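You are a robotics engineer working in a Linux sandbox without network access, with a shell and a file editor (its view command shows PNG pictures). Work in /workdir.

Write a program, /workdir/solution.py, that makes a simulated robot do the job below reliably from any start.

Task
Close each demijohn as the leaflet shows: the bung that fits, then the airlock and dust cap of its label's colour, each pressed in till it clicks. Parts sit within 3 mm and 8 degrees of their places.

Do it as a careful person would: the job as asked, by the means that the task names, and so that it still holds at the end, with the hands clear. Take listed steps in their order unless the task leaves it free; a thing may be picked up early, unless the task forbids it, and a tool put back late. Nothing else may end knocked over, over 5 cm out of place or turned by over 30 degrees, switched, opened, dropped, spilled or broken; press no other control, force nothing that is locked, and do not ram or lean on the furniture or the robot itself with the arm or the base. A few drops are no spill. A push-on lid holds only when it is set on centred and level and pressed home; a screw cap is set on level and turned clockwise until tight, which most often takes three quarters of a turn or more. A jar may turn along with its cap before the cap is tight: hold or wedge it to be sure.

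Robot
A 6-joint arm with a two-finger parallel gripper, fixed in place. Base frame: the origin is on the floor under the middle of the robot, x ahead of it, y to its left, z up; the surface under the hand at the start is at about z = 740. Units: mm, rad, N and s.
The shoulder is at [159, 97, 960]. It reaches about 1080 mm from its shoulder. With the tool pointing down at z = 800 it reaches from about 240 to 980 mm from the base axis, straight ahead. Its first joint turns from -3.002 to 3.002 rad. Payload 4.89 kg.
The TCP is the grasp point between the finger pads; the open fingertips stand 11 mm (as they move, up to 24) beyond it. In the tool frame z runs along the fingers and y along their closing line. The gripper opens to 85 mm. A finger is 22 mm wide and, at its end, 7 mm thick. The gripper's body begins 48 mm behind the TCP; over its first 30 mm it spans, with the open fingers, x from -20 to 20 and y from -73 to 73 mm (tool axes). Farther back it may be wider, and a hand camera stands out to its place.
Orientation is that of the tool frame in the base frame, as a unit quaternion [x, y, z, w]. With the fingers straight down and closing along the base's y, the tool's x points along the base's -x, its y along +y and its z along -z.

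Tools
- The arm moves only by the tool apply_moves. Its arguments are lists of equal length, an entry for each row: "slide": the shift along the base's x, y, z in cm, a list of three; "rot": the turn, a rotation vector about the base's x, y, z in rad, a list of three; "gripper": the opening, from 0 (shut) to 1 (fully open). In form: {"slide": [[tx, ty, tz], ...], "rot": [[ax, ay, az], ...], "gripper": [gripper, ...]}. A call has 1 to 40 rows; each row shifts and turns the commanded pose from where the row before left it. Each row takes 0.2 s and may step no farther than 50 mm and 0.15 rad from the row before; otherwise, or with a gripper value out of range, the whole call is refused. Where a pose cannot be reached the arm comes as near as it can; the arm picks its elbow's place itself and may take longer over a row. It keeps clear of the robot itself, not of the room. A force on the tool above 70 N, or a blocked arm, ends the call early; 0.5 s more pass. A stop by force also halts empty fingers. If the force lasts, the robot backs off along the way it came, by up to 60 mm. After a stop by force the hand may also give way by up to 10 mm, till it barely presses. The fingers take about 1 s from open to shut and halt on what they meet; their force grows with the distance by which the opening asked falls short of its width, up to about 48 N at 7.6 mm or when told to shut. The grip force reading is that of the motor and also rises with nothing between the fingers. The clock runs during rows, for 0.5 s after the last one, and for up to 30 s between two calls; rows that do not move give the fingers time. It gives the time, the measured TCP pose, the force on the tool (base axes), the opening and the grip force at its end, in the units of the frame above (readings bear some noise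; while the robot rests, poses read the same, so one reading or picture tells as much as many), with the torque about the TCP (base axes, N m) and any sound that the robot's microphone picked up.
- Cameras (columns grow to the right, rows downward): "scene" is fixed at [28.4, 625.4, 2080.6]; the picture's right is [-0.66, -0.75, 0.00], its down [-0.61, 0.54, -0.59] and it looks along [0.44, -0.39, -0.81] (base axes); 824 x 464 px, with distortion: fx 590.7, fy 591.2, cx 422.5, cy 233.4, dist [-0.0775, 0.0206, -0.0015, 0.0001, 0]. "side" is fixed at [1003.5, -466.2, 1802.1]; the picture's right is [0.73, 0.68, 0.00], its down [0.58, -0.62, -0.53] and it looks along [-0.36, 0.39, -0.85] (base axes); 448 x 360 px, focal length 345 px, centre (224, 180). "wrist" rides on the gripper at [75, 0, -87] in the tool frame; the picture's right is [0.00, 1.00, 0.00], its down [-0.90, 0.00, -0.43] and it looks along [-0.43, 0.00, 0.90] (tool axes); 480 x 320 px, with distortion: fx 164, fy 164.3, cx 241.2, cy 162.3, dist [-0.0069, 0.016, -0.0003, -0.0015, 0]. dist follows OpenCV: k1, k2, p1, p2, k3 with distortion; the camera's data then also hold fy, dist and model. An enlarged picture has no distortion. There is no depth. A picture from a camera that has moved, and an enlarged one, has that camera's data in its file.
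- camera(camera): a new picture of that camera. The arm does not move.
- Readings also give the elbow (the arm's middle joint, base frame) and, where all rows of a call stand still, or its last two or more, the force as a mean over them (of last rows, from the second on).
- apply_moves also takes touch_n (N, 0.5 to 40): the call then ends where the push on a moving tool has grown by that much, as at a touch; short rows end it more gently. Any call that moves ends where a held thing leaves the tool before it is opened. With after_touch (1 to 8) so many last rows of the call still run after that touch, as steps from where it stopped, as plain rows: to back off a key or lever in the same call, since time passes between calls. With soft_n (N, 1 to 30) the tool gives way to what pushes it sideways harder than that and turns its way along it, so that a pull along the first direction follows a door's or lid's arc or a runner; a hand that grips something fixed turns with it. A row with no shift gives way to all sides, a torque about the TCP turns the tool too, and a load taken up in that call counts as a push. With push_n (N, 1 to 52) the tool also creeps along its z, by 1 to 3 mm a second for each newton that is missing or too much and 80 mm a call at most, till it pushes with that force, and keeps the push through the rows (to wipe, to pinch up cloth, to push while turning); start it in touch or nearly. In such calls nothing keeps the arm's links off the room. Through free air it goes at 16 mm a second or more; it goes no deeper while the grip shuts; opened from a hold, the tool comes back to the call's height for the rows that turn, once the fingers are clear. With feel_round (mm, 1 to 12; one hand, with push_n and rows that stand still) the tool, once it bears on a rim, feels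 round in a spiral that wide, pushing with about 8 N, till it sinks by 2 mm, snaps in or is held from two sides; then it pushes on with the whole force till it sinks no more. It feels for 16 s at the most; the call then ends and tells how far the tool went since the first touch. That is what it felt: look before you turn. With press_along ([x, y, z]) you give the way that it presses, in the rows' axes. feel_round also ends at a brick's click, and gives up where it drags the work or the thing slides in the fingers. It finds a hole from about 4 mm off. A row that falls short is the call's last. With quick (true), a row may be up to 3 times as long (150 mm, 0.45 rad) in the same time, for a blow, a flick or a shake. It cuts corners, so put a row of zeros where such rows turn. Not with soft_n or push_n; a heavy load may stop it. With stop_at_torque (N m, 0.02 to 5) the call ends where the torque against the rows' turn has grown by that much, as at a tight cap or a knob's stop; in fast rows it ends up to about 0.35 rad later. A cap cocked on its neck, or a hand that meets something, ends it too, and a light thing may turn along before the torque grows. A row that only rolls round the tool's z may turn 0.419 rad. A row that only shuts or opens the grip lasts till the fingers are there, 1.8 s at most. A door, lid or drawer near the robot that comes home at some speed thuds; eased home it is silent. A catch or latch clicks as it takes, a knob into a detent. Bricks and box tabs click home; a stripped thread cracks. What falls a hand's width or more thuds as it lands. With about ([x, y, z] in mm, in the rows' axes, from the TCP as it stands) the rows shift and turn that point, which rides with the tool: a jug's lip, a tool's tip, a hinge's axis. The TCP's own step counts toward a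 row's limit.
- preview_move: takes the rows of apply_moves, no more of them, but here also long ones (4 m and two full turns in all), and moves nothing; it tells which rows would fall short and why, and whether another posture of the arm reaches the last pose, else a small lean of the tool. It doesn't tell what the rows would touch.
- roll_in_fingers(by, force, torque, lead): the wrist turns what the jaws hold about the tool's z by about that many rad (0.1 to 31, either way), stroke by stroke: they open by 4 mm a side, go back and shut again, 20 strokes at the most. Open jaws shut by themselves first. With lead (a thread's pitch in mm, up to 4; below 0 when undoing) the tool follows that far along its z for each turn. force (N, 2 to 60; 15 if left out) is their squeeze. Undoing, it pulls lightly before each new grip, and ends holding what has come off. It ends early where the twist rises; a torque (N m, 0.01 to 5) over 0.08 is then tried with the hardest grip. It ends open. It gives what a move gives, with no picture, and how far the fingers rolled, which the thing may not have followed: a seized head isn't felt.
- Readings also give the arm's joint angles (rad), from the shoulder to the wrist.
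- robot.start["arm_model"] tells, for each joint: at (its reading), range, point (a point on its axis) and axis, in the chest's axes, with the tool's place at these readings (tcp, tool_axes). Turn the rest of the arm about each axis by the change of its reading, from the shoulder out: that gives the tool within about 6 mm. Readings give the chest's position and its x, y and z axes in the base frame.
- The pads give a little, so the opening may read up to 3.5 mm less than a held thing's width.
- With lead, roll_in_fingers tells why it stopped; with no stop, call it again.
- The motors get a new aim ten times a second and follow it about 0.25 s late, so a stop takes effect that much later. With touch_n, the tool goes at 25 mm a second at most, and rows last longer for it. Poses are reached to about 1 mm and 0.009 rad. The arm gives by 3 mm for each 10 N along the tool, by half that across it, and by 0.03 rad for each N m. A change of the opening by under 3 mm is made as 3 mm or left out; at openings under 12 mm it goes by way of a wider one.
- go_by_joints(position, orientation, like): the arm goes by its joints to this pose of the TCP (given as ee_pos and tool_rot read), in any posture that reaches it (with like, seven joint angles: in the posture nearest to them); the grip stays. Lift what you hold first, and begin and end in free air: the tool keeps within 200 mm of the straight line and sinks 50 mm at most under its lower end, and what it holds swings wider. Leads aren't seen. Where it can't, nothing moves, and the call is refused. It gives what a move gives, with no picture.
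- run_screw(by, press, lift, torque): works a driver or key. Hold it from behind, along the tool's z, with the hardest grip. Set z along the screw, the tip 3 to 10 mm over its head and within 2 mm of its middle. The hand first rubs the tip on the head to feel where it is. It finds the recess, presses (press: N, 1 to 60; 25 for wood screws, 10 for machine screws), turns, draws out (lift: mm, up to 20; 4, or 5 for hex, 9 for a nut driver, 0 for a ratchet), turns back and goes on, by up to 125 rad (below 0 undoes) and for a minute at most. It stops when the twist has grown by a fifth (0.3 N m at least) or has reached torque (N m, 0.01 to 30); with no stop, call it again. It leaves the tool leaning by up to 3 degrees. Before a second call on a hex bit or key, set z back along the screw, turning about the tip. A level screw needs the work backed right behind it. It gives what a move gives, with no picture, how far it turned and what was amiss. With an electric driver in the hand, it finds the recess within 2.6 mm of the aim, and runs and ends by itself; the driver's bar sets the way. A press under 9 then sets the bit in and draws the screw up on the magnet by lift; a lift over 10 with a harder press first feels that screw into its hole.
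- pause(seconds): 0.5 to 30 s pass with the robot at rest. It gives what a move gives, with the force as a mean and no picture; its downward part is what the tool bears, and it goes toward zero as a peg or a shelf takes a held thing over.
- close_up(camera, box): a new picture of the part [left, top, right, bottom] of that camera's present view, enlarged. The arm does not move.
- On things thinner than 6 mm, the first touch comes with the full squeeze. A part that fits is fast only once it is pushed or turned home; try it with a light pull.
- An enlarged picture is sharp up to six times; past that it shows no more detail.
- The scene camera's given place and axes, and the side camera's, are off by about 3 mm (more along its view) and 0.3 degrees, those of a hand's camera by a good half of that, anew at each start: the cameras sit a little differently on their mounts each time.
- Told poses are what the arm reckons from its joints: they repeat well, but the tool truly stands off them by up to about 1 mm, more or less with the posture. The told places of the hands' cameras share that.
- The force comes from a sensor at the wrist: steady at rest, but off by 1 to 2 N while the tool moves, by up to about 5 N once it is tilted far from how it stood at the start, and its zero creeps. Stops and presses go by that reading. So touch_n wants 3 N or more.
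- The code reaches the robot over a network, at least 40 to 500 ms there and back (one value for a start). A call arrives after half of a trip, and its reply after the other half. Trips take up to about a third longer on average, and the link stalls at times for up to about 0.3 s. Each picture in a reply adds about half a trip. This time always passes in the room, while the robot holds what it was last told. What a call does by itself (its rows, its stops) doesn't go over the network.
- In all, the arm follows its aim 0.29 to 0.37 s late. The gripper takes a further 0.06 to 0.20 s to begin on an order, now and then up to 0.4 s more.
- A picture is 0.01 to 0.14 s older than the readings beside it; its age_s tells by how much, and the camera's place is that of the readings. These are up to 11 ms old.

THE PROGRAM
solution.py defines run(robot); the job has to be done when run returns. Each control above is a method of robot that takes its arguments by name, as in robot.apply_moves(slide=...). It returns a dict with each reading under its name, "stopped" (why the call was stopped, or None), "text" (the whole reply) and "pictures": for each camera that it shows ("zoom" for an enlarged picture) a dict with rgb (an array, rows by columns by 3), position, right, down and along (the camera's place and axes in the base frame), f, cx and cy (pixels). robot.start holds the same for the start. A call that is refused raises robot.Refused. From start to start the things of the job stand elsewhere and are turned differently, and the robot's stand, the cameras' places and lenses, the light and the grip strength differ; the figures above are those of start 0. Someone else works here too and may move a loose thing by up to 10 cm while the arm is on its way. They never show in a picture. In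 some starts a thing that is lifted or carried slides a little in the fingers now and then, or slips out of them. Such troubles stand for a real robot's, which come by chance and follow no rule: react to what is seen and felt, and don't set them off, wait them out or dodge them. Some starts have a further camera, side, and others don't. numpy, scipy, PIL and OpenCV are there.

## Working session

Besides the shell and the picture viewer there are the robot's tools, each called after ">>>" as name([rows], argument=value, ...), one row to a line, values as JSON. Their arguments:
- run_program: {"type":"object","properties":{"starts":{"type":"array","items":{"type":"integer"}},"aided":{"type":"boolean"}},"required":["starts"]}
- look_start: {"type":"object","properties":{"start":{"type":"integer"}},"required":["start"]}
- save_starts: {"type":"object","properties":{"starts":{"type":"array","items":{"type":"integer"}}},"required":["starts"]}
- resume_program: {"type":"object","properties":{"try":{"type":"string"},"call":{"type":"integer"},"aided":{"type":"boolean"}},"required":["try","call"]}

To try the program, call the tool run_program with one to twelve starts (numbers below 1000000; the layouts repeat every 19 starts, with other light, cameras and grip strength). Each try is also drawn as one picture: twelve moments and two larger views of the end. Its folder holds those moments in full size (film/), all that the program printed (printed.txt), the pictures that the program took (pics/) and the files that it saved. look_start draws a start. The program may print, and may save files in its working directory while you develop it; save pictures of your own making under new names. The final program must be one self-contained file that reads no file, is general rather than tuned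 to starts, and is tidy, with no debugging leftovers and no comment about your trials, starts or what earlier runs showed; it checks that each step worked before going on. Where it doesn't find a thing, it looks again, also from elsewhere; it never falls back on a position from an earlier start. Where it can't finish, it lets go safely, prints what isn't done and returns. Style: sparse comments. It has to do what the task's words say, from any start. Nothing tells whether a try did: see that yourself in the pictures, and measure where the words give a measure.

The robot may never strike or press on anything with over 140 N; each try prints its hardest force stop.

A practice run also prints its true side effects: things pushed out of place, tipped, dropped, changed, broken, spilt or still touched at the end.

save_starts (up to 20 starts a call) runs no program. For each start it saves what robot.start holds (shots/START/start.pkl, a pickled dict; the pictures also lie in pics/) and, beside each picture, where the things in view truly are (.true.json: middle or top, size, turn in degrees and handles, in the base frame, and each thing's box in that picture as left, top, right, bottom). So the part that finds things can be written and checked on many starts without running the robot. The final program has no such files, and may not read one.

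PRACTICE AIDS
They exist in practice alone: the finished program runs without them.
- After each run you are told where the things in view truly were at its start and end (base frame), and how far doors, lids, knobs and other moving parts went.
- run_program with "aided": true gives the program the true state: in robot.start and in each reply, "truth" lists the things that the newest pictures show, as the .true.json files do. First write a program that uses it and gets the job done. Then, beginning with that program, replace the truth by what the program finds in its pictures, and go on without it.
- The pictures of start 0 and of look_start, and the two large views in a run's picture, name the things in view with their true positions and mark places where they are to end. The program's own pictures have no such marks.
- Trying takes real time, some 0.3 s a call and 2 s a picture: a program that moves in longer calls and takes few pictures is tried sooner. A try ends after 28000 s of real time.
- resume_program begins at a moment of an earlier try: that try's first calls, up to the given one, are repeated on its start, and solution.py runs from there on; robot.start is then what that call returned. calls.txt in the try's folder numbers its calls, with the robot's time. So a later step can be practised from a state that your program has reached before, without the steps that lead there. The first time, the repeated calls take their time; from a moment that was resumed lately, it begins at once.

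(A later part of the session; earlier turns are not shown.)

```bash
cd /workdir && sed -n 1,290p dev/e_job.py
```

```text
class Job:
    def __init__(self, robot):
        self.robot = robot
        self.parts = make_parts()
        self.room = Room(self.parts)
        self.kinematics = Kinematics(robot.start)
        self.plan = Planner(self.kinematics, self.room)
        self.arm = Arm(robot, self.kinematics)
        self.eyes = Eyes(robot, self.arm)
        self.held, self.hold = None, None
        self.sightings = []     # of the necks: (which one, the tool's orientation, where it seemed to be)

    # Moving

    def travel(self, p, R):
        goal, margin = self.kinematics.inverse(p, R)
        if margin < -0.03:
            raise Trouble("a pose is out of reach")
        load = self.hold.balls(self.held) if self.held else ()
        self.arm.follow(self.plan.route(self.arm.joints, goal, self.arm.gap, load, self.held))

    def look_from_above(self, spot, height, facing=None):
        """Bring the camera over a spot, or as near to that as the arm reaches."""
        out = unit((spot - self.kinematics.base) * [1, 1, 0])
        bearing = np.arctan2(out[1], out[0])
        poses = []
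        for yaw, lean, short in itertools.product(np.radians(np.arange(-165, 166, 15)), np.radians([0, 12, 24, 36]),
                                                  np.arange(0, 0.9, 0.1)):
            R = turn(lean * np.cross(out, UP)) @ turn((bearing + yaw) * UP) @ TOOL_DOWN
            camera = spot + height * (UP - short * out)
            sight = R.T @ unit(spot - camera)
            off_middle = np.hypot(np.arctan2(-sight[0], sight[2]) - 0.14, 0.6 * sight[1])
            if off_middle < 0.33:
                cost = 8 * short + 2 * off_middle + (0 if facing is None else 2 * (lean - R[:, 0] @ facing))
                poses.append((camera - R @ self.eyes.mount, R, cost))
        p, R, cost = (np.array(column) for column in zip(*poses))
        q, clear, margin = self.plan.rate(p, R, np.zeros((1, 3)), FULL_GAP)
        cost = cost + self.plan.penalty(clear - 15, margin) + 0.3 * np.abs(q - self.arm.joints).max(1)
        if not np.isfinite(cost.min()):
            raise Trouble("there is no place to look from")
        self.arm.fingers(FULL_GAP)
        self.travel(p[np.argmin(cost)], R[np.argmin(cost)])

    def press_pose(self, point, gap, jar=None):
        """A pose with the fingertips straight down on a point."""
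        tips = Hold(np.array([0, 0, tip_depth(gap)]), -UP, gap - PLAY)
        cost, p, R = self.plan.puts(tips, point, UP, jar, self.arm.joints)
        if not np.isfinite(cost):
            raise Trouble("there is no room for the hand")
        return p, R

    # Looking round

    def find_demijohns(self):
        views = [View(picture) for picture in self.robot.start["pictures"].values()]
        base = self.kinematics.base * [1, 1, 0]
        for bearing in (0, 0.9, -0.9, None):
            for middle, along in crate_guesses(views, base, self.room.table):
                try:
                    self.measure_necks(middle, along)
                    return views
                except Trouble as why:
                    print(f"looking again: {why}")
            if bearing is not None:
                self.look_from_above(base + 520 * heading(bearing) + self.room.table * UP, 560)
                views = self.eyes.overviews() + views[-3:] + [self.eyes.wide()]
        raise Trouble("the demijohns were not found")

    def measure_necks(self, middle, along):
        """Look down each neck; the middle one also with the hand turned round, which shows the camera's error."""
        room, lips = self.room, make_lips()
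        room.crate = (middle, along)
        room.jars = [Demijohn(middle + k * NECK_PITCH * along + NECK_HEIGHT * UP) for k in (-1, 0, 1)]
        looks = []
        for i, side in ((0, 1), (1, 1), (1, -1), (2, -1)):
            jar = room.jars[i]
            self.look_from_above(jar.rim, 190, side * along)
            fits = fit_lips(self.eyes.close(jar.rim, 45), lips, jar.rim)
            if not any(found.convincing("lip") for found in fits):
                raise Trouble("no neck is there")
            jar.rim[:2] = max(fits, key=lambda found: found.score).centre[:2]
            looks.append((i, self.arm.R, fits))

        def mismatch(order):
            """A lip of the wrong size fits only at another height than its neighbours."""
            chosen = [fits[order[i]] for i, _, fits in looks]
            return np.ptp([found.centre[2] for found in chosen]) + 20 * sum(not found.convincing("lip") for found in chosen)

        order = min(itertools.permutations(range(3)), key=mismatch)
        if mismatch(order) > 10:
            raise Trouble("the necks' sizes aren't clear")
        for jar, k in zip(room.jars, order):
            jar.lip = lips[k]
        self.sightings = [(i, R, fits[order[i]].centre) for i, R, fits in looks]
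        self.calibrate()

    def calibrate(self, table=None):
        """Solve for the necks' places and the camera's error; its height needs the table's, as felt."""
        rows, values = [np.c_[np.zeros((3, 7)), 0.05 * np.eye(3)]], [np.zeros(3)]
        for i, R, seen in self.sightings:
            rows.append(np.c_[np.eye(3, 2) @ np.eye(6)[2 * i:2 * i + 2], UP, R])
            values.append(seen)
        if table is not None:
            rows.append(100 * np.eye(10)[6:7])
            values.append([100 * (table + NECK_HEIGHT)])
        solution = np.linalg.lstsq(np.vstack(rows), np.concatenate(values), rcond=None)[0]
        room, rims = self.room, np.c_[solution[:6].reshape(3, 2), np.full(3, solution[6])]
        self.eyes.error = solution[7:]
        rise, room.table = solution[6] - NECK_HEIGHT - room.table, solution[6] - NECK_HEIGHT
        room.crate = (rims.mean(0) - NECK_HEIGHT * UP, unit(rims[2] - rims[0]))
        for jar, rim in zip(room.jars, rims):
            jar.rim = rim
        for point in [part.centre for part in self.parts] + [thing[0] for thing in (room.block, room.leaflet) if thing]:
            if point is not None:
                point[2] += rise

    def feel_table(self):
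        arm = self.arm
        for spot in self.free_spots()[:40:10]:
            self.look_from_above(spot, 200)
            if self.is_bare(spot):
                p, R = self.press_pose(spot, 40)
                arm.fingers(40)
                self.travel(p + 30 * UP, R)
                arm.reach(p + 14 * UP)
                touched = not arm.line(p - 12 * UP, step=2, touch_n=4)
                table = arm.p[2] - tip_depth(arm.gap)
                arm.reach(p + 30 * UP, within=4)
                if touched:
                    return self.calibrate(table)
        raise Trouble("the table's top was not felt")

    def is_bare(self, spot):
        view = self.eyes.close(spot, 70)
        patch = grid(spot, 45, 3).reshape(-1, 3)
        patch = patch[view.shows(view.project(patch), 2) & ~self.eyes.behind_hand(patch)]
        holes = [hole for hole in view.holes(spot[2] + 27) if np.linalg.norm(hole - spot) < 75]
        return len(patch) > 300 and view.sample(view.mask("tan"), patch).mean() > 0.93 and not holes

    def survey_spots(self):
        middle, along = self.room.crate
        along = along * np.sign(along @ (self.arm.p - middle))
        return [middle + a * along + b * self.room.back
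                for a, b in ((310, -150), (310, 140), (0, 160), (0, -160), (-310, -150), (-310, 140))]

    def survey(self, views):
        """Look over the table: for what is in the way, the labels and the parts."""
        room = self.room
        room.leaflet = find_leaflet(views, room.crate[0], room.back)
        wides = []
        for spot in self.survey_spots():
            self.look_from_above(spot, 470)
            wides.append(self.eyes.wide())
            room.block = room.block or find_block(wides[-1:], room.table)
            self.spot([part for part in self.parts if part.centre is None], wides[-1])
        views = views + wides + self.eyes.overviews()
        room.leaflet = find_leaflet(views, room.crate[0], room.back)
        room.chart(views)
        for part in self.parts:
            if part.centre is not None and not room.on_map(room.to_edge, part.centre) > 0:
                part.centre = part.last_seen = None
        for jar, colour in zip(room.jars, read_labels(views, room.jars)):
            jar.colour = colour

    def candidates(self, view, part):
        """Places in a picture where the part might be, the likeliest first."""
        room, bumps = self.room, []
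        if part.colour == "tan":
            spots = [hole for hole in view.holes(room.table + 2 * part.half)
                     if room.block is None or to_box(hole, *room.block, BLOCK_HALF, 60) > 0]
            if part.last_seen is not None:      # it may lie on its side, with no hole in view
                bumps = [bump for bump in view.bumps(room.table + 15) if room.distance(bump) > 10]
        else:
            mask = ndimage.binary_opening(view.mask(part.colour))
            spots = [spot for spot, area in view.patches(mask, room.table + 15) if 200 < area < 3500]
        if part.last_seen is not None:
            spots.sort(key=lambda spot: np.linalg.norm(spot - part.last_seen))
        known = part.mistaken + [other.centre for other in self.parts if other is not part and other.centre is not None]
        return [spot for spot in spots + bumps if not room.hides(view.position, spot)
                and (room.to_edge is None or room.on_map(room.to_edge, spot) > 0)
                and all(np.linalg.norm((spot - centre)[:2]) > 15 for centre in known)]

    def spot(self, parts, wide):
        """Look closely at whatever might be one of these parts."""
        seen = []
        for part in parts:
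            for spot in self.candidates(wide, part)[:5]:
                view = next((view for place, view in seen if np.linalg.norm(place - spot) < 10), None)
                if view is None:
                    view = self.eyes.close(spot, 55)
                    seen.append((spot, view))
                if self.accept(part, recognise(view, part, spot, self.room.table, self.eyes.behind_hand), 0.34):
                    break

    def accept(self, part, found, least_edge):
        if not found.convincing(part.colour, least_edge) or self.room.distance(found.centre, loose=False) < 0:
            return False
        part.centre, part.axis, part.last_seen = found.centre, found.axis, found.centre
        return True

    def search_places(self, part):
        """Where to look, and from how high: near where it was, where the fixed cameras hint at it, then everywhere."""
        middle, along = self.room.crate
        near = middle if part.last_seen is None else part.last_seen
        yield near, 400
        hints = [spot for view in self.eyes.overviews() for spot in self.candidates(view, part)[:3]]
        visited = []
        for spot in sorted(hints, key=lambda spot: np.linalg.norm(spot - near)):
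            if all(np.linalg.norm(spot - other) > 60 for other in visited):
                visited.append(spot)
                yield spot, 330
        for spot in sorted(self.survey_spots(), key=lambda spot: np.linalg.norm(spot - near)):
            yield spot, 470
        for a, b in ((-150, 260), (150, 130), (150, -300), (550, -250), (550, 150), (-150, -300), (-550, -250), (-550, 150)):
            yield middle + a * along + b * self.room.back, 380

    def search(self, part):
        """Find a part that isn't where it was."""
        for spot, height in self.search_places(part):
            with contextlib.suppress(Trouble):
                self.look_from_above(np.r_[spot[:2], self.room.table], height)
                wide = self.eyes.wide()
                self.room.block = find_block([wide], self.room.table) or self.room.block
                self.spot([part], wide)
            if part.centre is not None:
                return
        if not part.mistaken:
            raise Lost("it was not found")
        part.mistaken = []
        self.search(part)

    def locate(self, part):
        """Look at the part from just before the grasp."""
        view = self.eyes.close(part.centre, part.shape.size + 20)
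        table, hidden = self.room.table, self.eyes.behind_hand
        if self.accept(part, fit_resting(view, part, part.centre, part.axis, table, hidden, 3), 0.3):
            return True
        place, part.centre = part.centre, None
        for spot in [place] + self.candidates(view, part)[:2]:
            if self.accept(part, recognise(view, part, spot, table, hidden), 0.3):
                return True
        part.mistaken.append(place)
        return False

    def measure_hold(self):
        """See how the part sits in the fingers; False if that isn't clear."""
        arm, hold, part = self.arm, self.hold, self.held
        if not self.gripping(hold):
            raise Trouble("it has left the fingers")
        centre, axis = arm.p + arm.R @ hold.centre, arm.R @ hold.axis
        view = self.eyes.close(centre, part.shape.size + 10)
        ray, hinge = unit(centre - view.position), arm.R[:, 1]
        squash = np.eye(3) - part.soft * max(1 - arm.gap / hold.width, 0) * np.outer(hinge, hinge)

        def refit(angle, aside, along, spins, by_colour):
            shifts = np.array([aside * np.cross(ray, hinge), along * ray, 0.7 * hinge])
            return fit(view, part.shape, centre, turn(angle * hinge) @ axis, shifts, np.outer(spins, hinge), by_colour,
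                       hidden=self.eyes.behind_hand, squash=squash)

        best = refit(0, 2, 0.4, [], False)
        stands_out = part.colour != "tan" and best.spill < 0.5

        def merit(found):
            return found.score if stands_out else found.edge

        angles = [0] if best.edge > 0.4 else [0, -0.3, 0.3, -0.7, 0.7]
        slid = max((refit(angle, 4, 4, [0.12], stands_out) for angle in angles), key=merit)
        if merit(slid) > merit(best) + 0.08:
            best = slid
        if best.edge > 0.28:
            hold.centre, hold.axis = arm.R.T @ (best.centre - arm.p), arm.R.T @ best.axis
        return best.edge > 0.28

    def measure_mouth(self, jar):
        """The middle of the opening that takes the next part."""
        shape = jar.fitted[-1].shape if jar.fitted else jar.lip
        mouth, top = jar.top, shape.corners[:, 0].max()
        sunk = mouth[2] - top - shape.half + jar.fitted[-1].sinks if jar.fitted else 0
        view = self.eyes.close(mouth - 5 * UP, 34)
        found = fit(view, shape, mouth - top * UP, UP, np.diag([2, 2, 1.0]), by_colour=self.arm.R[2, 2] < -0.8,
                    hidden=lambda points: (points[:, 2] < sunk) | self.eyes.behind_hand(points))
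        if found.edge < 0.18 or np.linalg.norm(found.centre + top * UP - mouth) > 6:
            raise Trouble(f"the {jar.colour} demijohn's opening doesn't look as it should")
        return found.centre + top * UP

    # Taking and putting down

    def seat(self, part, jar):
        """Where the part's middle is when it is home."""
        return jar.top + (part.half - part.sinks) * UP
```

```bash
cd /workdir && sed -n 290,560p dev/e_job.py
```

```text
        return jar.top + (part.half - part.sinks) * UP

    def direct_grasp(self, part, jar, grasps):
        """The best grasp from which the part can go straight into its seat: (cost, p, R, hold)."""
        best, put_cost = (np.inf,), {}
        for cost, p, R, hold in grasps:
            slant = round(np.degrees(np.arctan2(-hold.axis[0], -hold.axis[2])))
            if cost < best[0] and -40 < slant < 100 and not hold.by_ends:
                if slant not in put_cost:
                    put_cost[slant] = self.plan.puts(hold, self.seat(part, jar), UP, jar)[0] + 0.012 * max(slant - 60, 0)
                if cost + put_cost[slant] < best[0]:
                    best = (cost + put_cost[slant], p, R, hold)
        return best

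    def pick(self, part, jar=None):
        """Take the part; True if the grasp lets it go straight into the jar's seat."""
        arm = self.arm
        for _ in range(5):
            if part.centre is None:
                self.search(part)
            grasps = self.plan.grasps(part)
            if not grasps:
                if part.blocked:
                    raise Lost("it can't be grasped where it lies")
                part.blocked, part.centre = True, None
                continue
            direct = self.direct_grasp(part, jar, grasps) if jar else (np.inf,)
            straight = direct[0] < grasps[0][0] + 3
            _, p, R, hold = direct if straight else grasps[0]
            part.shunned.append(R)
            self.travel(p - 55 * R[:, 2], R)
            arm.fingers(hold.gap)
            part.shunned.pop()
            centre, axis = part.centre, part.axis
            if self.locate(part) and np.linalg.norm(part.centre - centre) < 5 and part.axis @ axis > 0.99:
                break
        else:
            raise Trouble("it doesn't stay in place")
        R = swing(axis, part.axis) @ R
        p = part.centre - R @ hold.centre
        arm.reach(p - 42 * R[:, 2], R)
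        arrived = arm.line(p, step=5, touch_n=6) or np.linalg.norm(arm.p - p) < 3
        if arrived:
            hold.centre = arm.R.T @ (part.centre - arm.p) * [1, 0, 1]
            hold.axis = unit(arm.R.T @ part.axis * ([0, 1, 0] if hold.by_ends else [1, 0, 1]))
            arm.fingers(0.0 if part.kind == "airlock" and not hold.by_ends else hold.width - 6)
        if not arrived or not self.gripping(hold):
            arm.fingers(hold.gap)
            arm.reach(p - 55 * R[:, 2], within=4)
            part.shunned.append(R)
            raise Trouble("the fingers did not get hold of it")
        self.held, self.hold = part, hold
        part.centre, part.shunned, part.mistaken, part.blocked = None, [], [], False
        arm.reach(arm.p - 40 * R[:, 2], within=4)
        return straight

    def gripping(self, hold):
        return hold.width - 5 < self.arm.gap < hold.width + 4 and self.arm.squeeze > 3

    def check_hand(self):
        """Notice that the held part is gone, and where it would have fallen."""
        if self.held:
            self.arm.rows(np.zeros((2, 3)), np.zeros((2, 3)))
            if not self.gripping(self.hold):
                self.held.last_seen, self.held = self.arm.p, None

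    def let_go(self):
        self.held.last_seen, self.held = self.arm.p, None
        self.arm.fingers(self.hold.gap)
        self.arm.reach(self.arm.p - 45 * self.arm.R[:, 2], within=4)

    def free_spots(self):
        """Places on bare table with room for the hand, the handiest first."""
        room = self.room
        spots = grid(room.crate[0], 500, 20).reshape(-1, 3)
        spots = spots[(room.on_map(room.to_edge, spots) > 110) & ((spots - room.crate[0]) @ room.back < 0)]
        space = np.minimum(room.distance(spots + 15 * UP), room.distance(spots + 15 * UP, loose=False) - 40)
        reach = np.linalg.norm((spots - self.kinematics.base)[:, :2], axis=1)
        cost = 150 / np.maximum(space - 35, 1) + np.abs(reach - 540) / 60 + np.linalg.norm(spots - self.arm.p, axis=1) / 300
        cost += np.maximum(580 - np.linalg.norm(spots[:, :2] - MAST, axis=1), 0) / 50
        return spots[np.argsort(cost)]

    def put_down(self):
        """Set the held part down where, and in such a way that, it is easy to take again."""
        part, arm = self.held, self.arm
        for centre, axis in self.resting_poses(part):
            cost, p, R = self.plan.puts(self.hold, centre, axis, near=arm.joints)
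            if cost < 2.5 and self.plan.tips_clear(p, R, self.hold.gap):
                break
        else:
            raise Trouble(f"there is no place to put the {part.name} down")
        self.travel(p + 40 * UP, R)
        self.measure_hold()
        level = swing(arm.R @ self.hold.axis, axis) @ arm.R
        if self.plan.tips_clear(centre - level @ self.hold.centre, level, self.hold.gap):
            R = level
        p = centre - R @ self.hold.centre
        arm.reach(p + 30 * UP, R, within=3)
        arm.line(p - 4 * UP, step=3, touch_n=4)
        self.let_go()
        part.centre, part.axis = centre, axis

    def resting_poses(self, part):
        """Middles and axes with which the part could rest on free table, the most useful first."""
        spots = self.free_spots()[:80:5]
        stands = part.kind != "airlock"
        for spot in spots:
            if stands:
                yield spot + part.half * UP, UP
            inward = unit((self.kinematics.base - spot) * [1, 1, 0])
            for angle in np.radians([0, 30, -30, 60, -60, 90, -90]):
                yield spot + part.radius * UP, turn(angle * UP) @ inward
        if stands:
            yield from ((spot + part.half * UP, -UP) for spot in spots)

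    # Fitting

    def insert(self, part, jar):
        """Bring the held part into its seat as far as the fingers allow."""
        arm = self.arm
        for _ in range(4):
            for _ in range(3):
                cost, p, R = self.plan.puts(self.hold, self.seat(part, jar), UP, jar, arm.joints)
                if not np.isfinite(cost):
                    return False
                self.travel(p + (part.sinks + 26) * UP + self.look_offset(R), R)
                if not self.measure_hold() and not part.doubted:
                    part.doubted = True
                    return False
                if (arm.R @ self.hold.axis)[2] > 0.9994:
                    break
            mouth = self.measure_mouth(jar)
            foot = self.hold.centre - part.half * self.hold.axis
            arm.reach(mouth + 22 * UP - arm.R @ foot, within=3)
            arm.reach(mouth + 5 * UP - arm.R @ foot, within=0.7)
            arm.line(arm.p - (part.sinks + 8) * UP, step=2, touch_n=12)
            self.log("depth", part.name, round(mouth[2] - (arm.p + arm.R @ foot)[2], 1), arm.force)
            if mouth[2] - (arm.p + arm.R @ foot)[2] < part.sinks / 2:
                arm.rows(np.zeros((1, 3)), np.zeros((1, 3)), push_n=12, feel_round=4, press_along=[0, 0, -1])
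                self.log("felt", round(mouth[2] - (arm.p + arm.R @ foot)[2], 1), arm.force, arm.p + arm.R @ foot - mouth)
            if mouth[2] - (arm.p + arm.R @ foot)[2] > part.sinks / 2:
                return True
            arm.reach(arm.p + 28 * UP, within=4)
        return False

    @staticmethod
    def look_offset(R):
        """A level step aside that shows the camera both the held part and what lies below it."""
        return -unit((R[:, 0] + R[:, 2]) * [1, 1, 0]) * (40 if R[2, 2] < -0.8 else 25)

    def press(self, limit):
        """Push down in steps till a click is heard or the force is reached."""
        arm, clicks = self.arm, self.arm.clicks
        for _ in range(14):
            if arm.clicks > clicks or arm.force[2] > limit or not arm.rows([-3.5 * UP], np.zeros((1, 3))):
                break
        self.log("pressed", arm.p, arm.force, arm.clicks > clicks)

    def press_from_above(self, part, jar):
        """Press the part home with the fingertips; tells how far it then stands proud."""
        arm = self.arm
        gap = 22.0 if part.kind == "airlock" else 13.0
        p, R = self.press_pose(jar.top, gap, jar)
        arm.fingers(gap)
        self.travel(p + 28 * UP, R)
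        arm.reach(p + 20 * UP)
        if not arm.line(p - 3 * UP, step=2, touch_n=5):
            self.log("touch top", arm.p - p, arm.force)
            self.press(55)
        proud = arm.p[2] - p[2]
        self.log("top at", arm.p - p)
        arm.reach(p + 28 * UP, within=4)
        return proud

    def mount(self, part, jar):
        """One attempt to bring the part from wherever it is into its seat."""
        arm = self.arm
        if not part.inserted:
            if not (self.held or self.pick(part, jar)) or self.hold.by_ends:
                return self.put_down()
            part.clicks_before = arm.clicks
            if not self.insert(part, jar):
                return self.put_down()
            if part.kind == "airlock" and arm.clicks == part.clicks_before:
                self.press(40)
            part.inserted = True
            jar.fitted.append(part)
            self.let_go()
        if arm.clicks == part.clicks_before:
            proud = self.press_from_above(part, jar)
            if arm.clicks == part.clicks_before and proud < -2:
                part.inserted = False
                jar.fitted.pop()
                raise Trouble("it is not in its seat")
            if arm.clicks == part.clicks_before and proud > 0.5:
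                raise Trouble("it did not click")
        part.home = True

    def persist(self, part, step, done, attempts=14):
        """Repeat a step till it is done, starting each time from what the hand really holds."""
        for _ in range(attempts):
            try:
                if done():
                    return
                self.check_hand()
                if self.held not in (None, part):
                    self.put_down()
                step()
            except Trouble as why:
                print(f"{part.name}: {why}")
                if isinstance(why, Lost):
                    return

    def awkward(self, part):
        """Whether the demijohns will be in the way of taking the part, once its turn has come."""
        if part.centre is None or part.inserted:
            return False
        self.room.least_stack = STACK_HEIGHTS[part.kind]
        grasps = self.plan.grasps(part)
        self.room.least_stack = 0.0
        return not grasps or (grasps[0][0] > 2.2 and grasps[0][0] > self.plan.grasps(part)[0][0] + 0.7)

    def fetch(self, part):
        if not self.held:
            self.pick(part)
        self.put_down()

    def work(self):
        self.survey(self.find_demijohns())
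        self.feel_table()
        by_size = sorted(self.room.jars, key=lambda jar: -jar.lip.radius)
        jar_of = dict(zip([part for part in self.parts if part.kind == "bung"], by_size))
        jar_of.update({part: jar for part in self.parts for jar in by_size if part.colour == jar.colour})
        for level, kind in enumerate(STACK_HEIGHTS):
            for part in self.parts:
                if part.centre is None and not part.inserted:
                    self.persist(part, lambda: self.search(part), lambda: part.centre is not None, 1)
                if self.awkward(part):
                    self.log("fetching", part.name)
                    self.persist(part, lambda: self.fetch(part), lambda: part.centre is not None and not self.awkward(part), 4)
            todo = [part for part in self.parts if part.kind == kind and sum(below.home for below in jar_of[part].fitted) == level]
            for part in 2 * sorted(todo, key=lambda part: -np.linalg.norm(jar_of[part].rim - self.kinematics.base)):
                self.persist(part, lambda: self.mount(part, jar_of[part]), lambda: part.home)

    def finish(self):
        """Put down what is still held and take the hand clear."""
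        if self.held:
            self.persist(self.held, lambda: self.held and self.put_down(), lambda: not self.held, 3)
        if self.room.crate is not None and not self.held:
            self.look_from_above(self.room.crate[0] - 200 * self.room.back, 480)


def run(robot):
    job = Job(robot)
    for step in (job.work, job.finish):
        try:
            step()
        except (Trouble, robot.Refused) as why:
            print(f"stopped: {why}")
    left = [part.name for part in job.parts if not part.home]
    print("not done: " + ", ".join(left) if left else "all three demijohns are closed")
```

>>> run_program(starts=[1,2,4,6,7,9], aided=true)

```text
start 1: the program ran to its end; ended at 1053 s after 428 calls; force stops 0; side effects: none; picture: runs/016_start1/film.png
truly, at the start (base frame, mm): rubber bung middle [516.0, 341.0, 755.0], turned 110.0 degrees; cork bung middle [529.0, 196.0, 755.0], turned -169.0 degrees; silicone bung middle [675.0, 366.0, 755.0], turned 9.0 degrees; red airlock middle [879.0, -19.0, 756.0], turned -70.0 degrees; yellow airlock middle [920.0, -147.0, 756.0], turned 166.0 degrees; blue airlock middle [535.0, -42.0, 756.0], turned 167.0 degrees; red dust cap middle [612.0, 352.0, 747.0], turned 180.0 degrees; yellow dust cap middle [742.0, 466.0, 747.0], turned -163.0 degrees; blue dust cap middle [584.0, 87.0, 747.0], turned 111.0 degrees
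truly, at the end (base frame, mm): rubber bung middle [516.0, 341.0, 755.0], turned 110.0 degrees; cork bung middle [745.0, 100.0, 936.0], turned 126.0 degrees; silicone bung middle [745.0, -25.0, 936.0], turned -46.0 degrees; red airlock middle [879.0, -19.0, 756.0], turned -70.0 degrees; yellow airlock middle [745.0, 100.0, 966.0], turned 90.0 degrees; blue airlock middle [745.0, -25.0, 966.0], turned 80.0 degrees; red dust cap middle [612.0, 352.0, 747.0], turned 180.0 degrees; yellow dust cap middle [745.0, 100.0, 999.0], turned 167.0 degrees; blue dust cap middle [745.0, -25.0, 999.0], turned 93.0 degrees; demijohn carrier middle [745.0, 100.0, 838.0], turned -90.0 degrees
rubber bung: it was not found
rubber bung: it was not found
cork bung: the fingers did not get hold of it
rubber bung: it was not found
rubber bung: it was not found
rubber bung: it was not found
not done: rubber bung, red airlock, red dust cap
calls 428 pics 177 cpu 165

start 2: the program ran to its end; ended at 633 s after 264 calls; force stops 0; side effects: none; picture: runs/016_start2/film.png
truly, at the start (base frame, mm): rubber bung middle [625.0, 501.0, 755.0], turned 24.0 degrees; cork bung middle [819.0, 88.0, 755.0], turned -78.0 degrees; silicone bung middle [529.0, 280.0, 755.0], turned -51.0 degrees; red airlock middle [559.0, -35.0, 756.0], turned 6.0 degrees; yellow airlock middle [497.0, -224.0, 756.0], turned 12.0 degrees; blue airlock middle [525.0, 71.0, 756.0], turned -43.0 degrees; red dust cap middle [711.0, 547.0, 747.0], turned 96.0 degrees; yellow dust cap middle [810.0, 221.0, 747.0], turned 102.0 degrees; blue dust cap middle [521.0, 187.0, 747.0], turned 80.0 degrees; demijohn carrier middle [695.0, 100.0, 838.0], turned -90.0 degrees
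truly, at the end (base frame, mm): rubber bung middle [695.0, 225.0, 936.0], turned 13.0 degrees; cork bung middle [695.0, 100.0, 936.0], turned -49.0 degrees; silicone bung middle [695.0, -25.0, 936.0], turned -76.0 degrees; red airlock middle [695.0, 225.0, 966.0], turned 92.0 degrees; yellow airlock middle [695.0, 100.0, 966.0], turned 89.0 degrees; blue airlock middle [695.0, -25.0, 966.0], turned 80.0 degrees; red dust cap middle [695.0, 225.0, 999.0], turned 76.0 degrees; yellow dust cap middle [695.0, 100.0, 999.0], turned 72.0 degrees; blue dust cap middle [695.0, -25.0, 999.0], turned 50.0 degrees; demijohn carrier middle [695.0, 100.0, 838.0], turned -90.0 degrees
all three demijohns are closed
calls 264 pics 50 cpu 66

start 4: the program ran to its end; ended at 672 s after 279 calls; force stops 0; side effects: none; picture: runs/016_start4/film.png
truly, at the start (base frame, mm): rubber bung middle [348.0, 369.0, 755.0], turned 53.0 degrees; cork bung middle [327.0, 768.0, 755.0], turned -49.0 degrees; silicone bung middle [571.0, 528.0, 755.0], turned -45.0 degrees; red airlock middle [540.0, 115.0, 756.0], turned -55.0 degrees; yellow airlock middle [711.0, 414.0, 756.0], turned 25.0 degrees; blue airlock middle [450.0, 296.0, 756.0], turned -160.0 degrees; red dust cap middle [268.0, 312.0, 747.0], turned 176.0 degrees; yellow dust cap middle [295.0, 640.0, 747.0], turned -92.0 degrees; blue dust cap middle [155.0, 752.0, 747.0], turned 104.0 degrees; demijohn carrier middle [492.0, 421.0, 838.0], turned -45.0 degrees
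truly, at the end (base frame, mm): rubber bung middle [403.0, 509.0, 936.0], turned 54.0 degrees; cork bung middle [492.0, 421.0, 936.0], turned -77.0 degrees; silicone bung middle [580.0, 332.0, 936.0], turned -33.0 degrees; red airlock middle [403.0, 509.0, 966.0], turned 129.0 degrees; yellow airlock middle [492.0, 421.0, 966.0], turned 132.0 degrees; blue airlock middle [580.0, 332.0, 966.0], turned 96.0 degrees; red dust cap middle [403.0, 509.0, 999.0], turned 176.0 degrees; yellow dust cap middle [492.0, 421.0, 999.0], turned -102.0 degrees; blue dust cap middle [580.0, 332.0, 999.0], turned 55.0 degrees; demijohn carrier middle [492.0, 421.0, 838.0], turned -45.0 degrees
all three demijohns are closed
calls 279 pics 59 cpu 87

start 6: the program ran to its end; ended at 647 s after 288 calls; force stops 0; side effects: none; picture: runs/016_start6/film.png
truly, at the start (base frame, mm): rubber bung middle [607.0, -6.0, 755.0], turned 43.0 degrees; cork bung middle [799.0, 344.0, 755.0], turned -161.0 degrees; silicone bung middle [820.0, 271.0, 755.0], turned 64.0 degrees; red airlock middle [932.0, -205.0, 756.0], turned -38.0 degrees; yellow airlock middle [563.0, -97.0, 756.0], turned 174.0 degrees; blue airlock middle [949.0, -348.0, 756.0], turned 90.0 degrees; red dust cap middle [620.0, 77.0, 747.0], turned -90.0 degrees; yellow dust cap middle [921.0, 34.0, 747.0], turned 11.0 degrees; blue dust cap middle [604.0, 278.0, 747.0], turned 144.0 degrees; demijohn carrier middle [795.0, 0.0, 838.0], turned -90.0 degrees
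truly, at the end (base frame, mm): rubber bung middle [795.0, 125.0, 936.0], turned 13.0 degrees; cork bung middle [795.0, 0.0, 936.0], turned 170.0 degrees; silicone bung middle [795.0, -125.0, 936.0], turned 6.0 degrees; red airlock middle [795.0, 125.0, 966.0], turned 91.0 degrees; yellow airlock middle [795.0, 0.0, 966.0], turned 82.0 degrees; blue airlock middle [795.0, -125.0, 966.0], turned 147.0 degrees; red dust cap middle [795.0, 125.0, 999.0], turned -80.0 degrees; yellow dust cap middle [795.0, 0.0, 999.0], turned 90.0 degrees; blue dust cap middle [795.0, -125.0, 999.0], turned 114.0 degrees; demijohn carrier middle [795.0, 0.0, 838.0], turned -90.0 degrees
all three demijohns are closed
calls 288 pics 62 cpu 94

start 7: the program ran to its end; ended at 606 s after 276 calls; force stops 0; side effects: none; picture: runs/016_start7/film.png
truly, at the start (base frame, mm): rubber bung middle [534.0, 395.0, 755.0], turned 134.0 degrees; cork bung middle [642.0, 151.0, 755.0], turned 129.0 degrees; silicone bung middle [651.0, 72.0, 755.0], turned -55.0 degrees; red airlock middle [608.0, -322.0, 756.0], turned -94.0 degrees; yellow airlock middle [646.0, -235.0, 756.0], turned 74.0 degrees; blue airlock middle [798.0, -419.0, 756.0], turned 92.0 degrees; red dust cap middle [634.0, 262.0, 747.0], turned -5.0 degrees; yellow dust cap middle [736.0, 338.0, 747.0], turned 86.0 degrees; blue dust cap middle [872.0, 236.0, 747.0], turned -4.0 degrees; demijohn carrier middle [795.0, 0.0, 838.0], turned -90.0 degrees
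truly, at the end (base frame, mm): rubber bung middle [795.0, 125.0, 936.0], turned 108.0 degrees; cork bung middle [795.0, 0.0, 936.0], turned 97.0 degrees; silicone bung middle [795.0, -125.0, 936.0], turned -46.0 degrees; red airlock middle [795.0, 125.0, 966.0], turned 92.0 degrees; yellow airlock middle [795.0, 0.0, 966.0], turned 82.0 degrees; blue airlock middle [795.0, -125.0, 966.0], turned 71.0 degrees; red dust cap middle [795.0, 125.0, 999.0], turned -15.0 degrees; yellow dust cap middle [795.0, 0.0, 999.0], turned 57.0 degrees; blue dust cap middle [795.0, -125.0, 999.0], turned 45.0 degrees; demijohn carrier middle [795.0, 0.0, 838.0], turned -90.0 degrees
all three demijohns are closed
calls 276 pics 55 cpu 79

start 9: the program ran to its end; ended at 779 s after 322 calls; force stops 0; side effects: none; picture: runs/016_start9/film.png
truly, at the start (base frame, mm): rubber bung middle [536.0, -657.0, 755.0], turned -21.0 degrees; cork bung middle [776.0, -283.0, 755.0], turned -151.0 degrees; silicone bung middle [712.0, -117.0, 755.0], turned 36.0 degrees; red airlock middle [125.0, -668.0, 756.0], turned 42.0 degrees; yellow airlock middle [408.0, -373.0, 756.0], turned -97.0 degrees; blue airlock middle [256.0, -383.0, 756.0], turned 36.0 degrees; red dust cap middle [694.0, -361.0, 747.0], turned -59.0 degrees; yellow dust cap middle [504.0, -305.0, 747.0], turned -97.0 degrees; blue dust cap middle [845.0, -262.0, 747.0], turned -114.0 degrees; demijohn carrier middle [492.0, -491.0, 838.0], turned -135.0 degrees
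truly, at the end (base frame, mm): rubber bung middle [580.0, -403.0, 936.0], turned -6.0 degrees; cork bung middle [492.0, -491.0, 936.0], turned 156.0 degrees; silicone bung middle [403.0, -580.0, 936.0], turned -13.0 degrees; red airlock middle [580.0, -403.0, 966.0], turned 1.0 degrees; yellow airlock middle [492.0, -491.0, 966.0], turned 30.0 degrees; blue airlock middle [403.0, -580.0, 966.0], turned 20.0 degrees; red dust cap middle [580.0, -403.0, 999.0], turned -29.0 degrees; yellow dust cap middle [492.0, -491.0, 999.0], turned -106.0 degrees; blue dust cap middle [403.0, -580.0, 999.0], turned -153.0 degrees; demijohn carrier middle [492.0, -491.0, 838.0], turned -135.0 degrees
red airlock: the move was stopped (stopped in row 26: the held thing left the tool; the commanded pose is now the measured one)
red airlock: the move was stopped (stopped in row 5: the held thing left the tool; the commanded pose is now the measured one)
all three demijohns are closed
calls 322 pics 64 cpu 78
```

```bash
cd /workdir && grep -n 'rubber\|survey\|calibrated\|cork\|HEARD' runs/016_start1/log.txt | cut -c1-200 | head -90; cat dev/show.py; python3 dev/show.py 016_start1 list | head -40
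```

```text
1:[8 p3 t22.9] calibrated [-1.8 -1.3  0. ] table 742.0 crate [745.5 100.3 742. ] pitch [125.  125.2]
11:[23 p14 t64.7] accept cork bung e0.58 f0.95 s0.92 x0.15 [529.8 196.4 756.8] [0. 0. 1.] ERR [0.8 0.4 1.8] 0.0deg
14:[31 p20 t82.3] survey ['blue', 'yellow', 'red'] block None leaflet (array([950. , 458.9, 742. ]), array([-0.1,  1. ,  0. ])) missing ['rubber bung']
17:[40 p22 t105.6] calibrated [-1.8 -1.3 -1.4] table 740.6 crate [745.5 100.3 740.6] pitch [125.  125.2]
18:[40 p22 t105.6] SEARCH rubber bung None
19:[52 p29 t132.6] reject rubber bung e0.18 f0.42 s0.11 x0.15 [1213.  -528.3  760.3] [-0.1  1.   0. ] ERR [ 697.  -869.3    5.3] 90.0deg
20:[53 p30 t132.6] reject rubber bung e0.16 f0.90 s0.31 x0.12 [1176.1 -484.3  759.3] [-0.3 -0.9  0.3] ERR [ 660.1 -825.3    4.3] 74.0deg
21:[82 p45 t210.8] reject rubber bung e0.29 f0.71 s0.33 x0.28 [1181.5 -485.7  760.1] [-0.1 -1.   0. ] ERR [ 665.5 -826.7    5.1] 90.0deg
22:[83 p46 t210.8] reject rubber bung e0.15 f0.22 s0.00 x0.09 [1105.1 -494.7  759.7] [ 0.9 -0.2  0.3] ERR [ 589.1 -835.7    4.7] 74.0deg
23:>> rubber bung: it was not found
24:[83 p46 t210.8] SEARCH rubber bung None
25:[94 p53 t241.9] reject rubber bung e0.19 f0.44 s0.14 x0.15 [1209.5 -526.4  760. ] [-0.1  1.   0. ] ERR [ 693.5 -867.4    5. ] 90.0deg
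26:[95 p54 t241.9] reject rubber bung e0.26 f0.80 s0.38 x0.25 [1220.2 -459.8  760.4] [ 0.2 -1.   0. ] ERR [ 704.2 -800.8    5.4] 90.0deg
27:[124 p69 t320.2] reject rubber bung e0.32 f0.78 s0.38 x0.30 [1208.1 -488.6  760.4] [-0.1 -1.   0. ] ERR [ 692.1 -829.6    5.4] 90.0deg
28:>> rubber bung: it was not found
29:[127 p70 t333.1] accept cork bung e0.45 f0.94 s0.98 x0.09 [528.8 196.7 755.3] [0. 0. 1.] ERR [-0.2  0.7  0.3] 0.0deg
30:>> cork bung: the fingers did not get hold of it
31:[134 p70 t347.3] TRUE MOVE cork bung [529.0, 196.0, 755.0] [511.0, 264.0, 755.0] 0
32:[134 p71 t347.3] reject cork bung e0.04 f0.83 s0.89 x0.03 [526.3 193.2 755.4] [0. 0. 1.] ERR [ 15.3 -70.8   0.4] 0.0deg
33:[134 p71 t347.3] reject cork bung e0.11 f0.91 s0.42 x0.10 [503.4 179.3 756.9] [ 0.2 -0.9  0.3] ERR [ -7.6 -84.7   1.9] 74.0deg
34:[134 p71 t347.3] SEARCH cork bung [528.8 196.7 755.3]
35:[142 p76 t360.1] reject cork bung e0.69 f0.35 s0.80 x0.07 [511.8 264.1 755.3] [0. 0. 1.] ERR [0.8 0.1 0.3] 0.0deg
36:[145 p78 t368.6] reject cork bung e0.34 f1.00 s0.98 x0.29 [710.  -88.3 757. ] [0.  1.  0.3] ERR [ 199.  -352.3    2. ] 74.0deg
37:[146 p79 t368.6] reject cork bung e0.18 f1.00 s1.00 x0.16 [ 844.3 -217.1  756.7] [-0.1  1.   0.3] ERR [ 333.3 -481.1    1.7] 74.0deg
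38:[151 p82 t388.1] reject cork bung e0.16 f0.01 s0.13 x0.14 [515.1 359.6 757.1] [-0.  -1.   0.3] ERR [ 4.1 95.6  2.1] 74.0deg
39:[152 p83 t388.1] reject cork bung e0.20 f0.91 s0.70 x0.17 [ 780.9 -152.   757.1] [-0.2 -0.9  0.3] ERR [ 269.9 -416.     2.1] 74.0deg
40:[153 p84 t388.1] reject cork bung e0.61 f0.41 s0.80 x0.18 [511.5 263.8 755.3] [0. 0. 1.] ERR [ 0.5 -0.2  0.3] 0.0deg
41:[156 p86 t402.6] accept cork bung e0.62 f0.64 s0.95 x0.18 [511.2 264.9 755.6] [0. 0. 1.] ERR [0.2 0.9 0.6] 0.0deg
42:[159 p87 t415.1] reject cork bung e0.50 f0.57 s0.91 x0.08 [511.2 264.7 755. ] [0. 0. 1.] ERR [0.2 0.7 0. ] 0.0deg
43:[159 p87 t415.1] accept cork bung e0.50 f0.72 s0.93 x0.08 [511.2 264.7 755. ] [0. 0. 1.] ERR [0.2 0.7 0. ] 0.0deg
44:[163 p87 t427.4] picked cork bung straight True hold [-0.1  0.  19. ] [ 0. -0. -1.] gap 34.3 25.7
45:[165 p88 t433.5] hold cork bung ['e0.46 f0.83 s1.00 x0.05', 'e0.50 f0.84 s1.00 x0.06'] moved [0.7 0.7 0.2] turned 0.0 gap 34.3 25.7 ERR [-0.3  0.8  0.2] 0.5deg
48:[170 p89 t442.6] depth cork bung 10.7 [ 1.2 -0.1  0.6]
50:[180 p89 t460.7] HEARD snap STOP None gap 13.5 at [746.2, 100.1, 976.1] F [-3.9, 0.4, 25.9]
60:[204 p92 t514.5] HEARD snap STOP None gap 13.3 at [744.9, -25.0, 976.1] F [-3.0, 0.4, 18.7]
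63:[206 p92 t517.6] SEARCH rubber bung None
64:[218 p99 t543.8] reject rubber bung e0.21 f0.15 s0.09 x0.18 [1221.2 -521.   760.4] [-0. -1.  0.] ERR [ 705.2 -862.     5.4] 90.0deg
65:[250 p115 t626.1] reject rubber bung e0.12 f0.94 s0.34 x0.09 [1177.5 -496.6  759.2] [-0.6 -0.8  0.3] ERR [ 661.5 -837.6    4.2] 74.0deg
66:>> rubber bung: it was not found
67:[250 p115 t626.1] SEARCH rubber bung None
68:[261 p122 t651.9] reject rubber bung e0.15 f0.95 s0.28 x0.12 [1180.7 -480.9  759.7] [-0.2 -0.9  0.3] ERR [ 664.7 -821.9    4.7] 74.0deg
69:[262 p123 t651.9] reject rubber bung e0.18 f0.91 s0.26 x0.13 [1181.6 -477.7  759.5] [-0.3 -0.9  0.3] ERR [ 665.6 -818.7    4.5] 74.0deg
70:[263 p124 t651.9] reject rubber bung e0.14 f0.25 s0.00 x0.16 [1107.8 -505.8  755.6] [0. 0. 1.] ERR [ 591.8 -846.8    0.6] 0.0deg
71:[268 p127 t672.5] reject rubber bung e0.65 f0.23 s0.00 x0.25 [516.8 341.4 755.6] [0. 0. 1.] ERR [0.8 0.4 0.6] 0.0deg
72:[293 p140 t736.5] reject rubber bung e0.32 f0.57 s0.31 x0.32 [1173.  -484.8  760.4] [-0.1 -1.   0. ] ERR [ 657.  -825.8    5.4] 90.0deg
73:[294 p141 t736.5] reject rubber bung e0.15 f0.23 s0.00 x0.14 [1114.7 -493.7  755.9] [ 0.  0. -1.] ERR [ 598.7 -834.7    0.9] 180.0deg
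74:>> rubber bung: it was not found
81:[311 p144 t779.5] HEARD snap STOP None gap 32.0 at [732.5, 100.0, 988.0] F [-1.4, 3.1, 34.5]
89:[329 p147 t823.1] HEARD snap STOP None gap 32.0 at [732.6, -22.9, 988.5] F [1.0, 3.2, 27.1]
91:[332 p147 t828.8] SEARCH rubber bung None
92:[344 p154 t856.6] reject rubber bung e0.18 f0.90 s0.32 x0.12 [1179.3 -485.2  755.7] [0. 0. 1.] ERR [ 663.3 -826.2    0.7] 0.0deg
93:[345 p155 t856.6] reject rubber bung e0.13 f0.97 s0.19 x0.12 [1184.4 -480.2  759.4] [-0.6 -0.7  0.3] ERR [ 668.4 -821.2    4.4] 74.0deg
94:[374 p170 t933.8] reject rubber bung e0.10 f0.89 s0.33 x0.12 [1173.4 -493.4  760.7] [ 0.1 -1.   0. ] ERR [ 657.4 -834.4    5.7] 90.0deg
95:>> rubber bung: it was not found
103:[398 p173 t989.9] HEARD snap STOP None gap 12.7 at [746.6, 100.4, 1031.0] F [-1.9, 0.7, 25.7]
113:[424 p176 t1044.4] HEARD snap STOP None gap 12.5 at [745.8, -24.3, 1031.2] F [-1.4, 0.2, 18.1]
116:>> not done: rubber bung, red airlock, red dust cap
import sys,pickle,cv2,numpy as np
run=sys.argv[1]; sel=sys.argv[2]; cols=int(sys.argv[3]) if len(sys.argv)>3 else 4; w=int(sys.argv[4]) if len(sys.argv)>4 else 360
M=pickle.load(open(f'/workdir/runs/{run}/meta.pkl','rb'))
if sel=='list':
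    print(' '.join(f"{i}:{m['call']}:{m['tag'][0]}" for i,m in enumerate(M))); sys.exit()
idx=[]
for s in sel.split(','):
    if '-' in s: a,b=s.split('-'); idx+=range(int(a),int(b)+1)
    elif s.isdigit(): idx.append(int(s))
    else: idx+=[i for i,m in enumerate(M) if m['tag'][0]==s]
ims=[]
for i in idx:
    if i>=len(M): continue
    im=cv2.imdecode(M[i]['pic']['rgb'],1)[:,:,::-1]; im=cv2.resize(im,(w,w*2//3),interpolation=cv2.INTER_AREA)
    cv2.putText(im,f"{i}:{M[i]['call']} {M[i]['tag'][0]}",(4,14),0,0.45,(255,0,255),1); ims.append(im)
while len(ims)%cols: ims.append(ims[0]*0)
cv2.imwrite('/workdir/my/m.png',np.vstack([np.hstack(ims[i:i+cols]) for i in range(0,len(ims),cols)]))
0:2:neck 1:4:neck 2:6:neck 3:8:neck 4:10:wide 5:11:far 6:12:far 7:13:far 8:14:far 9:16:wide 10:18:wide 11:19:far 12:20:far 13:22:wide 14:23:far 15:24:far 16:25:far 17:27:wide 18:29:wide 19:30:wide 20:31:wide 21:33:bare 22:35:bare 23:43:wide 24:44:wide 25:45:wide 26:47:wide 27:49:wide 28:51:wide 29:52:far 30:53:far 31:55:wide 32:57:wide 33:59:wide 34:61:wide 35:63:wide 36:65:wide 37:67:wide 38:69:wide 39:71:wide 40:73:wide 41:75:wide 42:77:wide 43:79:wide 44:81:wide 45:82:far 46:83:far 47:85:wide 48:86:wide 49:87:wide 50:89:wide 51:91:wide 52:93:wide 53:94:far 54:95:far 55:97:wide 56:99:wide 57:101:wide 58:103:wide 59:105:wide 60:107:wide 61:109:wide 62:111:wide 63:113:wide 64:115:wide 65:117:wide 66:119:wide 67:121:wide 68:123:wide 69:124:far 70:127:locate 71:134:locate 72:137:wide 73:138:wide 74:139:wide 75:141:wide 76:142:far 77:144:wide 78:145:far 79:146:far 80:148:wide 81:150:wide 82:151:far 83:152:far 84:153:far 85:155:wide 86:156:far 87:159:locate 88:165:hold 89:166:mouth 90:185:locate 91:191:hold 92:192:mouth 93:209:wide 94:210:wide 95:211:wide 96:213:wide 97:215:wide 98:217:wide 99:218:far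 100:221:wide 101:223:wide 102:225:wide 103:227:wide 104:229:wide 105:231:wide 106:233:wide 107:235:wide 108:237:wide 109:239:wide 110:241:wide 111:243:wide 112:245:wide 113:247:wide 114:249:wide 115:250:far 116:252:wide 117:253:wide 118:254:wide 119:256:wide 120:258:wide 121:260:wide 122:261:far 123:262:far 124:263:far 125:265:wide 126:267:wide 127:268:far 128:270:wide 129:272:wide 130:274:wide 131:276:wide 132:278:wide 133:280:wide 134:282:wide 135:284:wide 136:286:wide 137:288:wide 138:290:wide 139:292:wide 140:293:far 141:294:far 142:297:locate 143:303:hold 144:304:mouth 145:316:locate 146:322:hold 147:323:mouth 148:335:wide 149:336:wide 150:337:wide 151:339:wide 152:341:wide 153:343:wide 154:344:far 155:345:far 156:347:wide 157:349:wide 158:351:wide 159:353:wide 160:355:wide 161:357:wide 162:359:wide 163:361:wide 164:363:wide 165:365:wide 166:367:wide 167:369:wide 168:371:wide 169:373:wide 170:374:far 171:377:locate 172:383:hold 173:384:mouth 174:403:locate 175:409:hold 176:410:mouth
```

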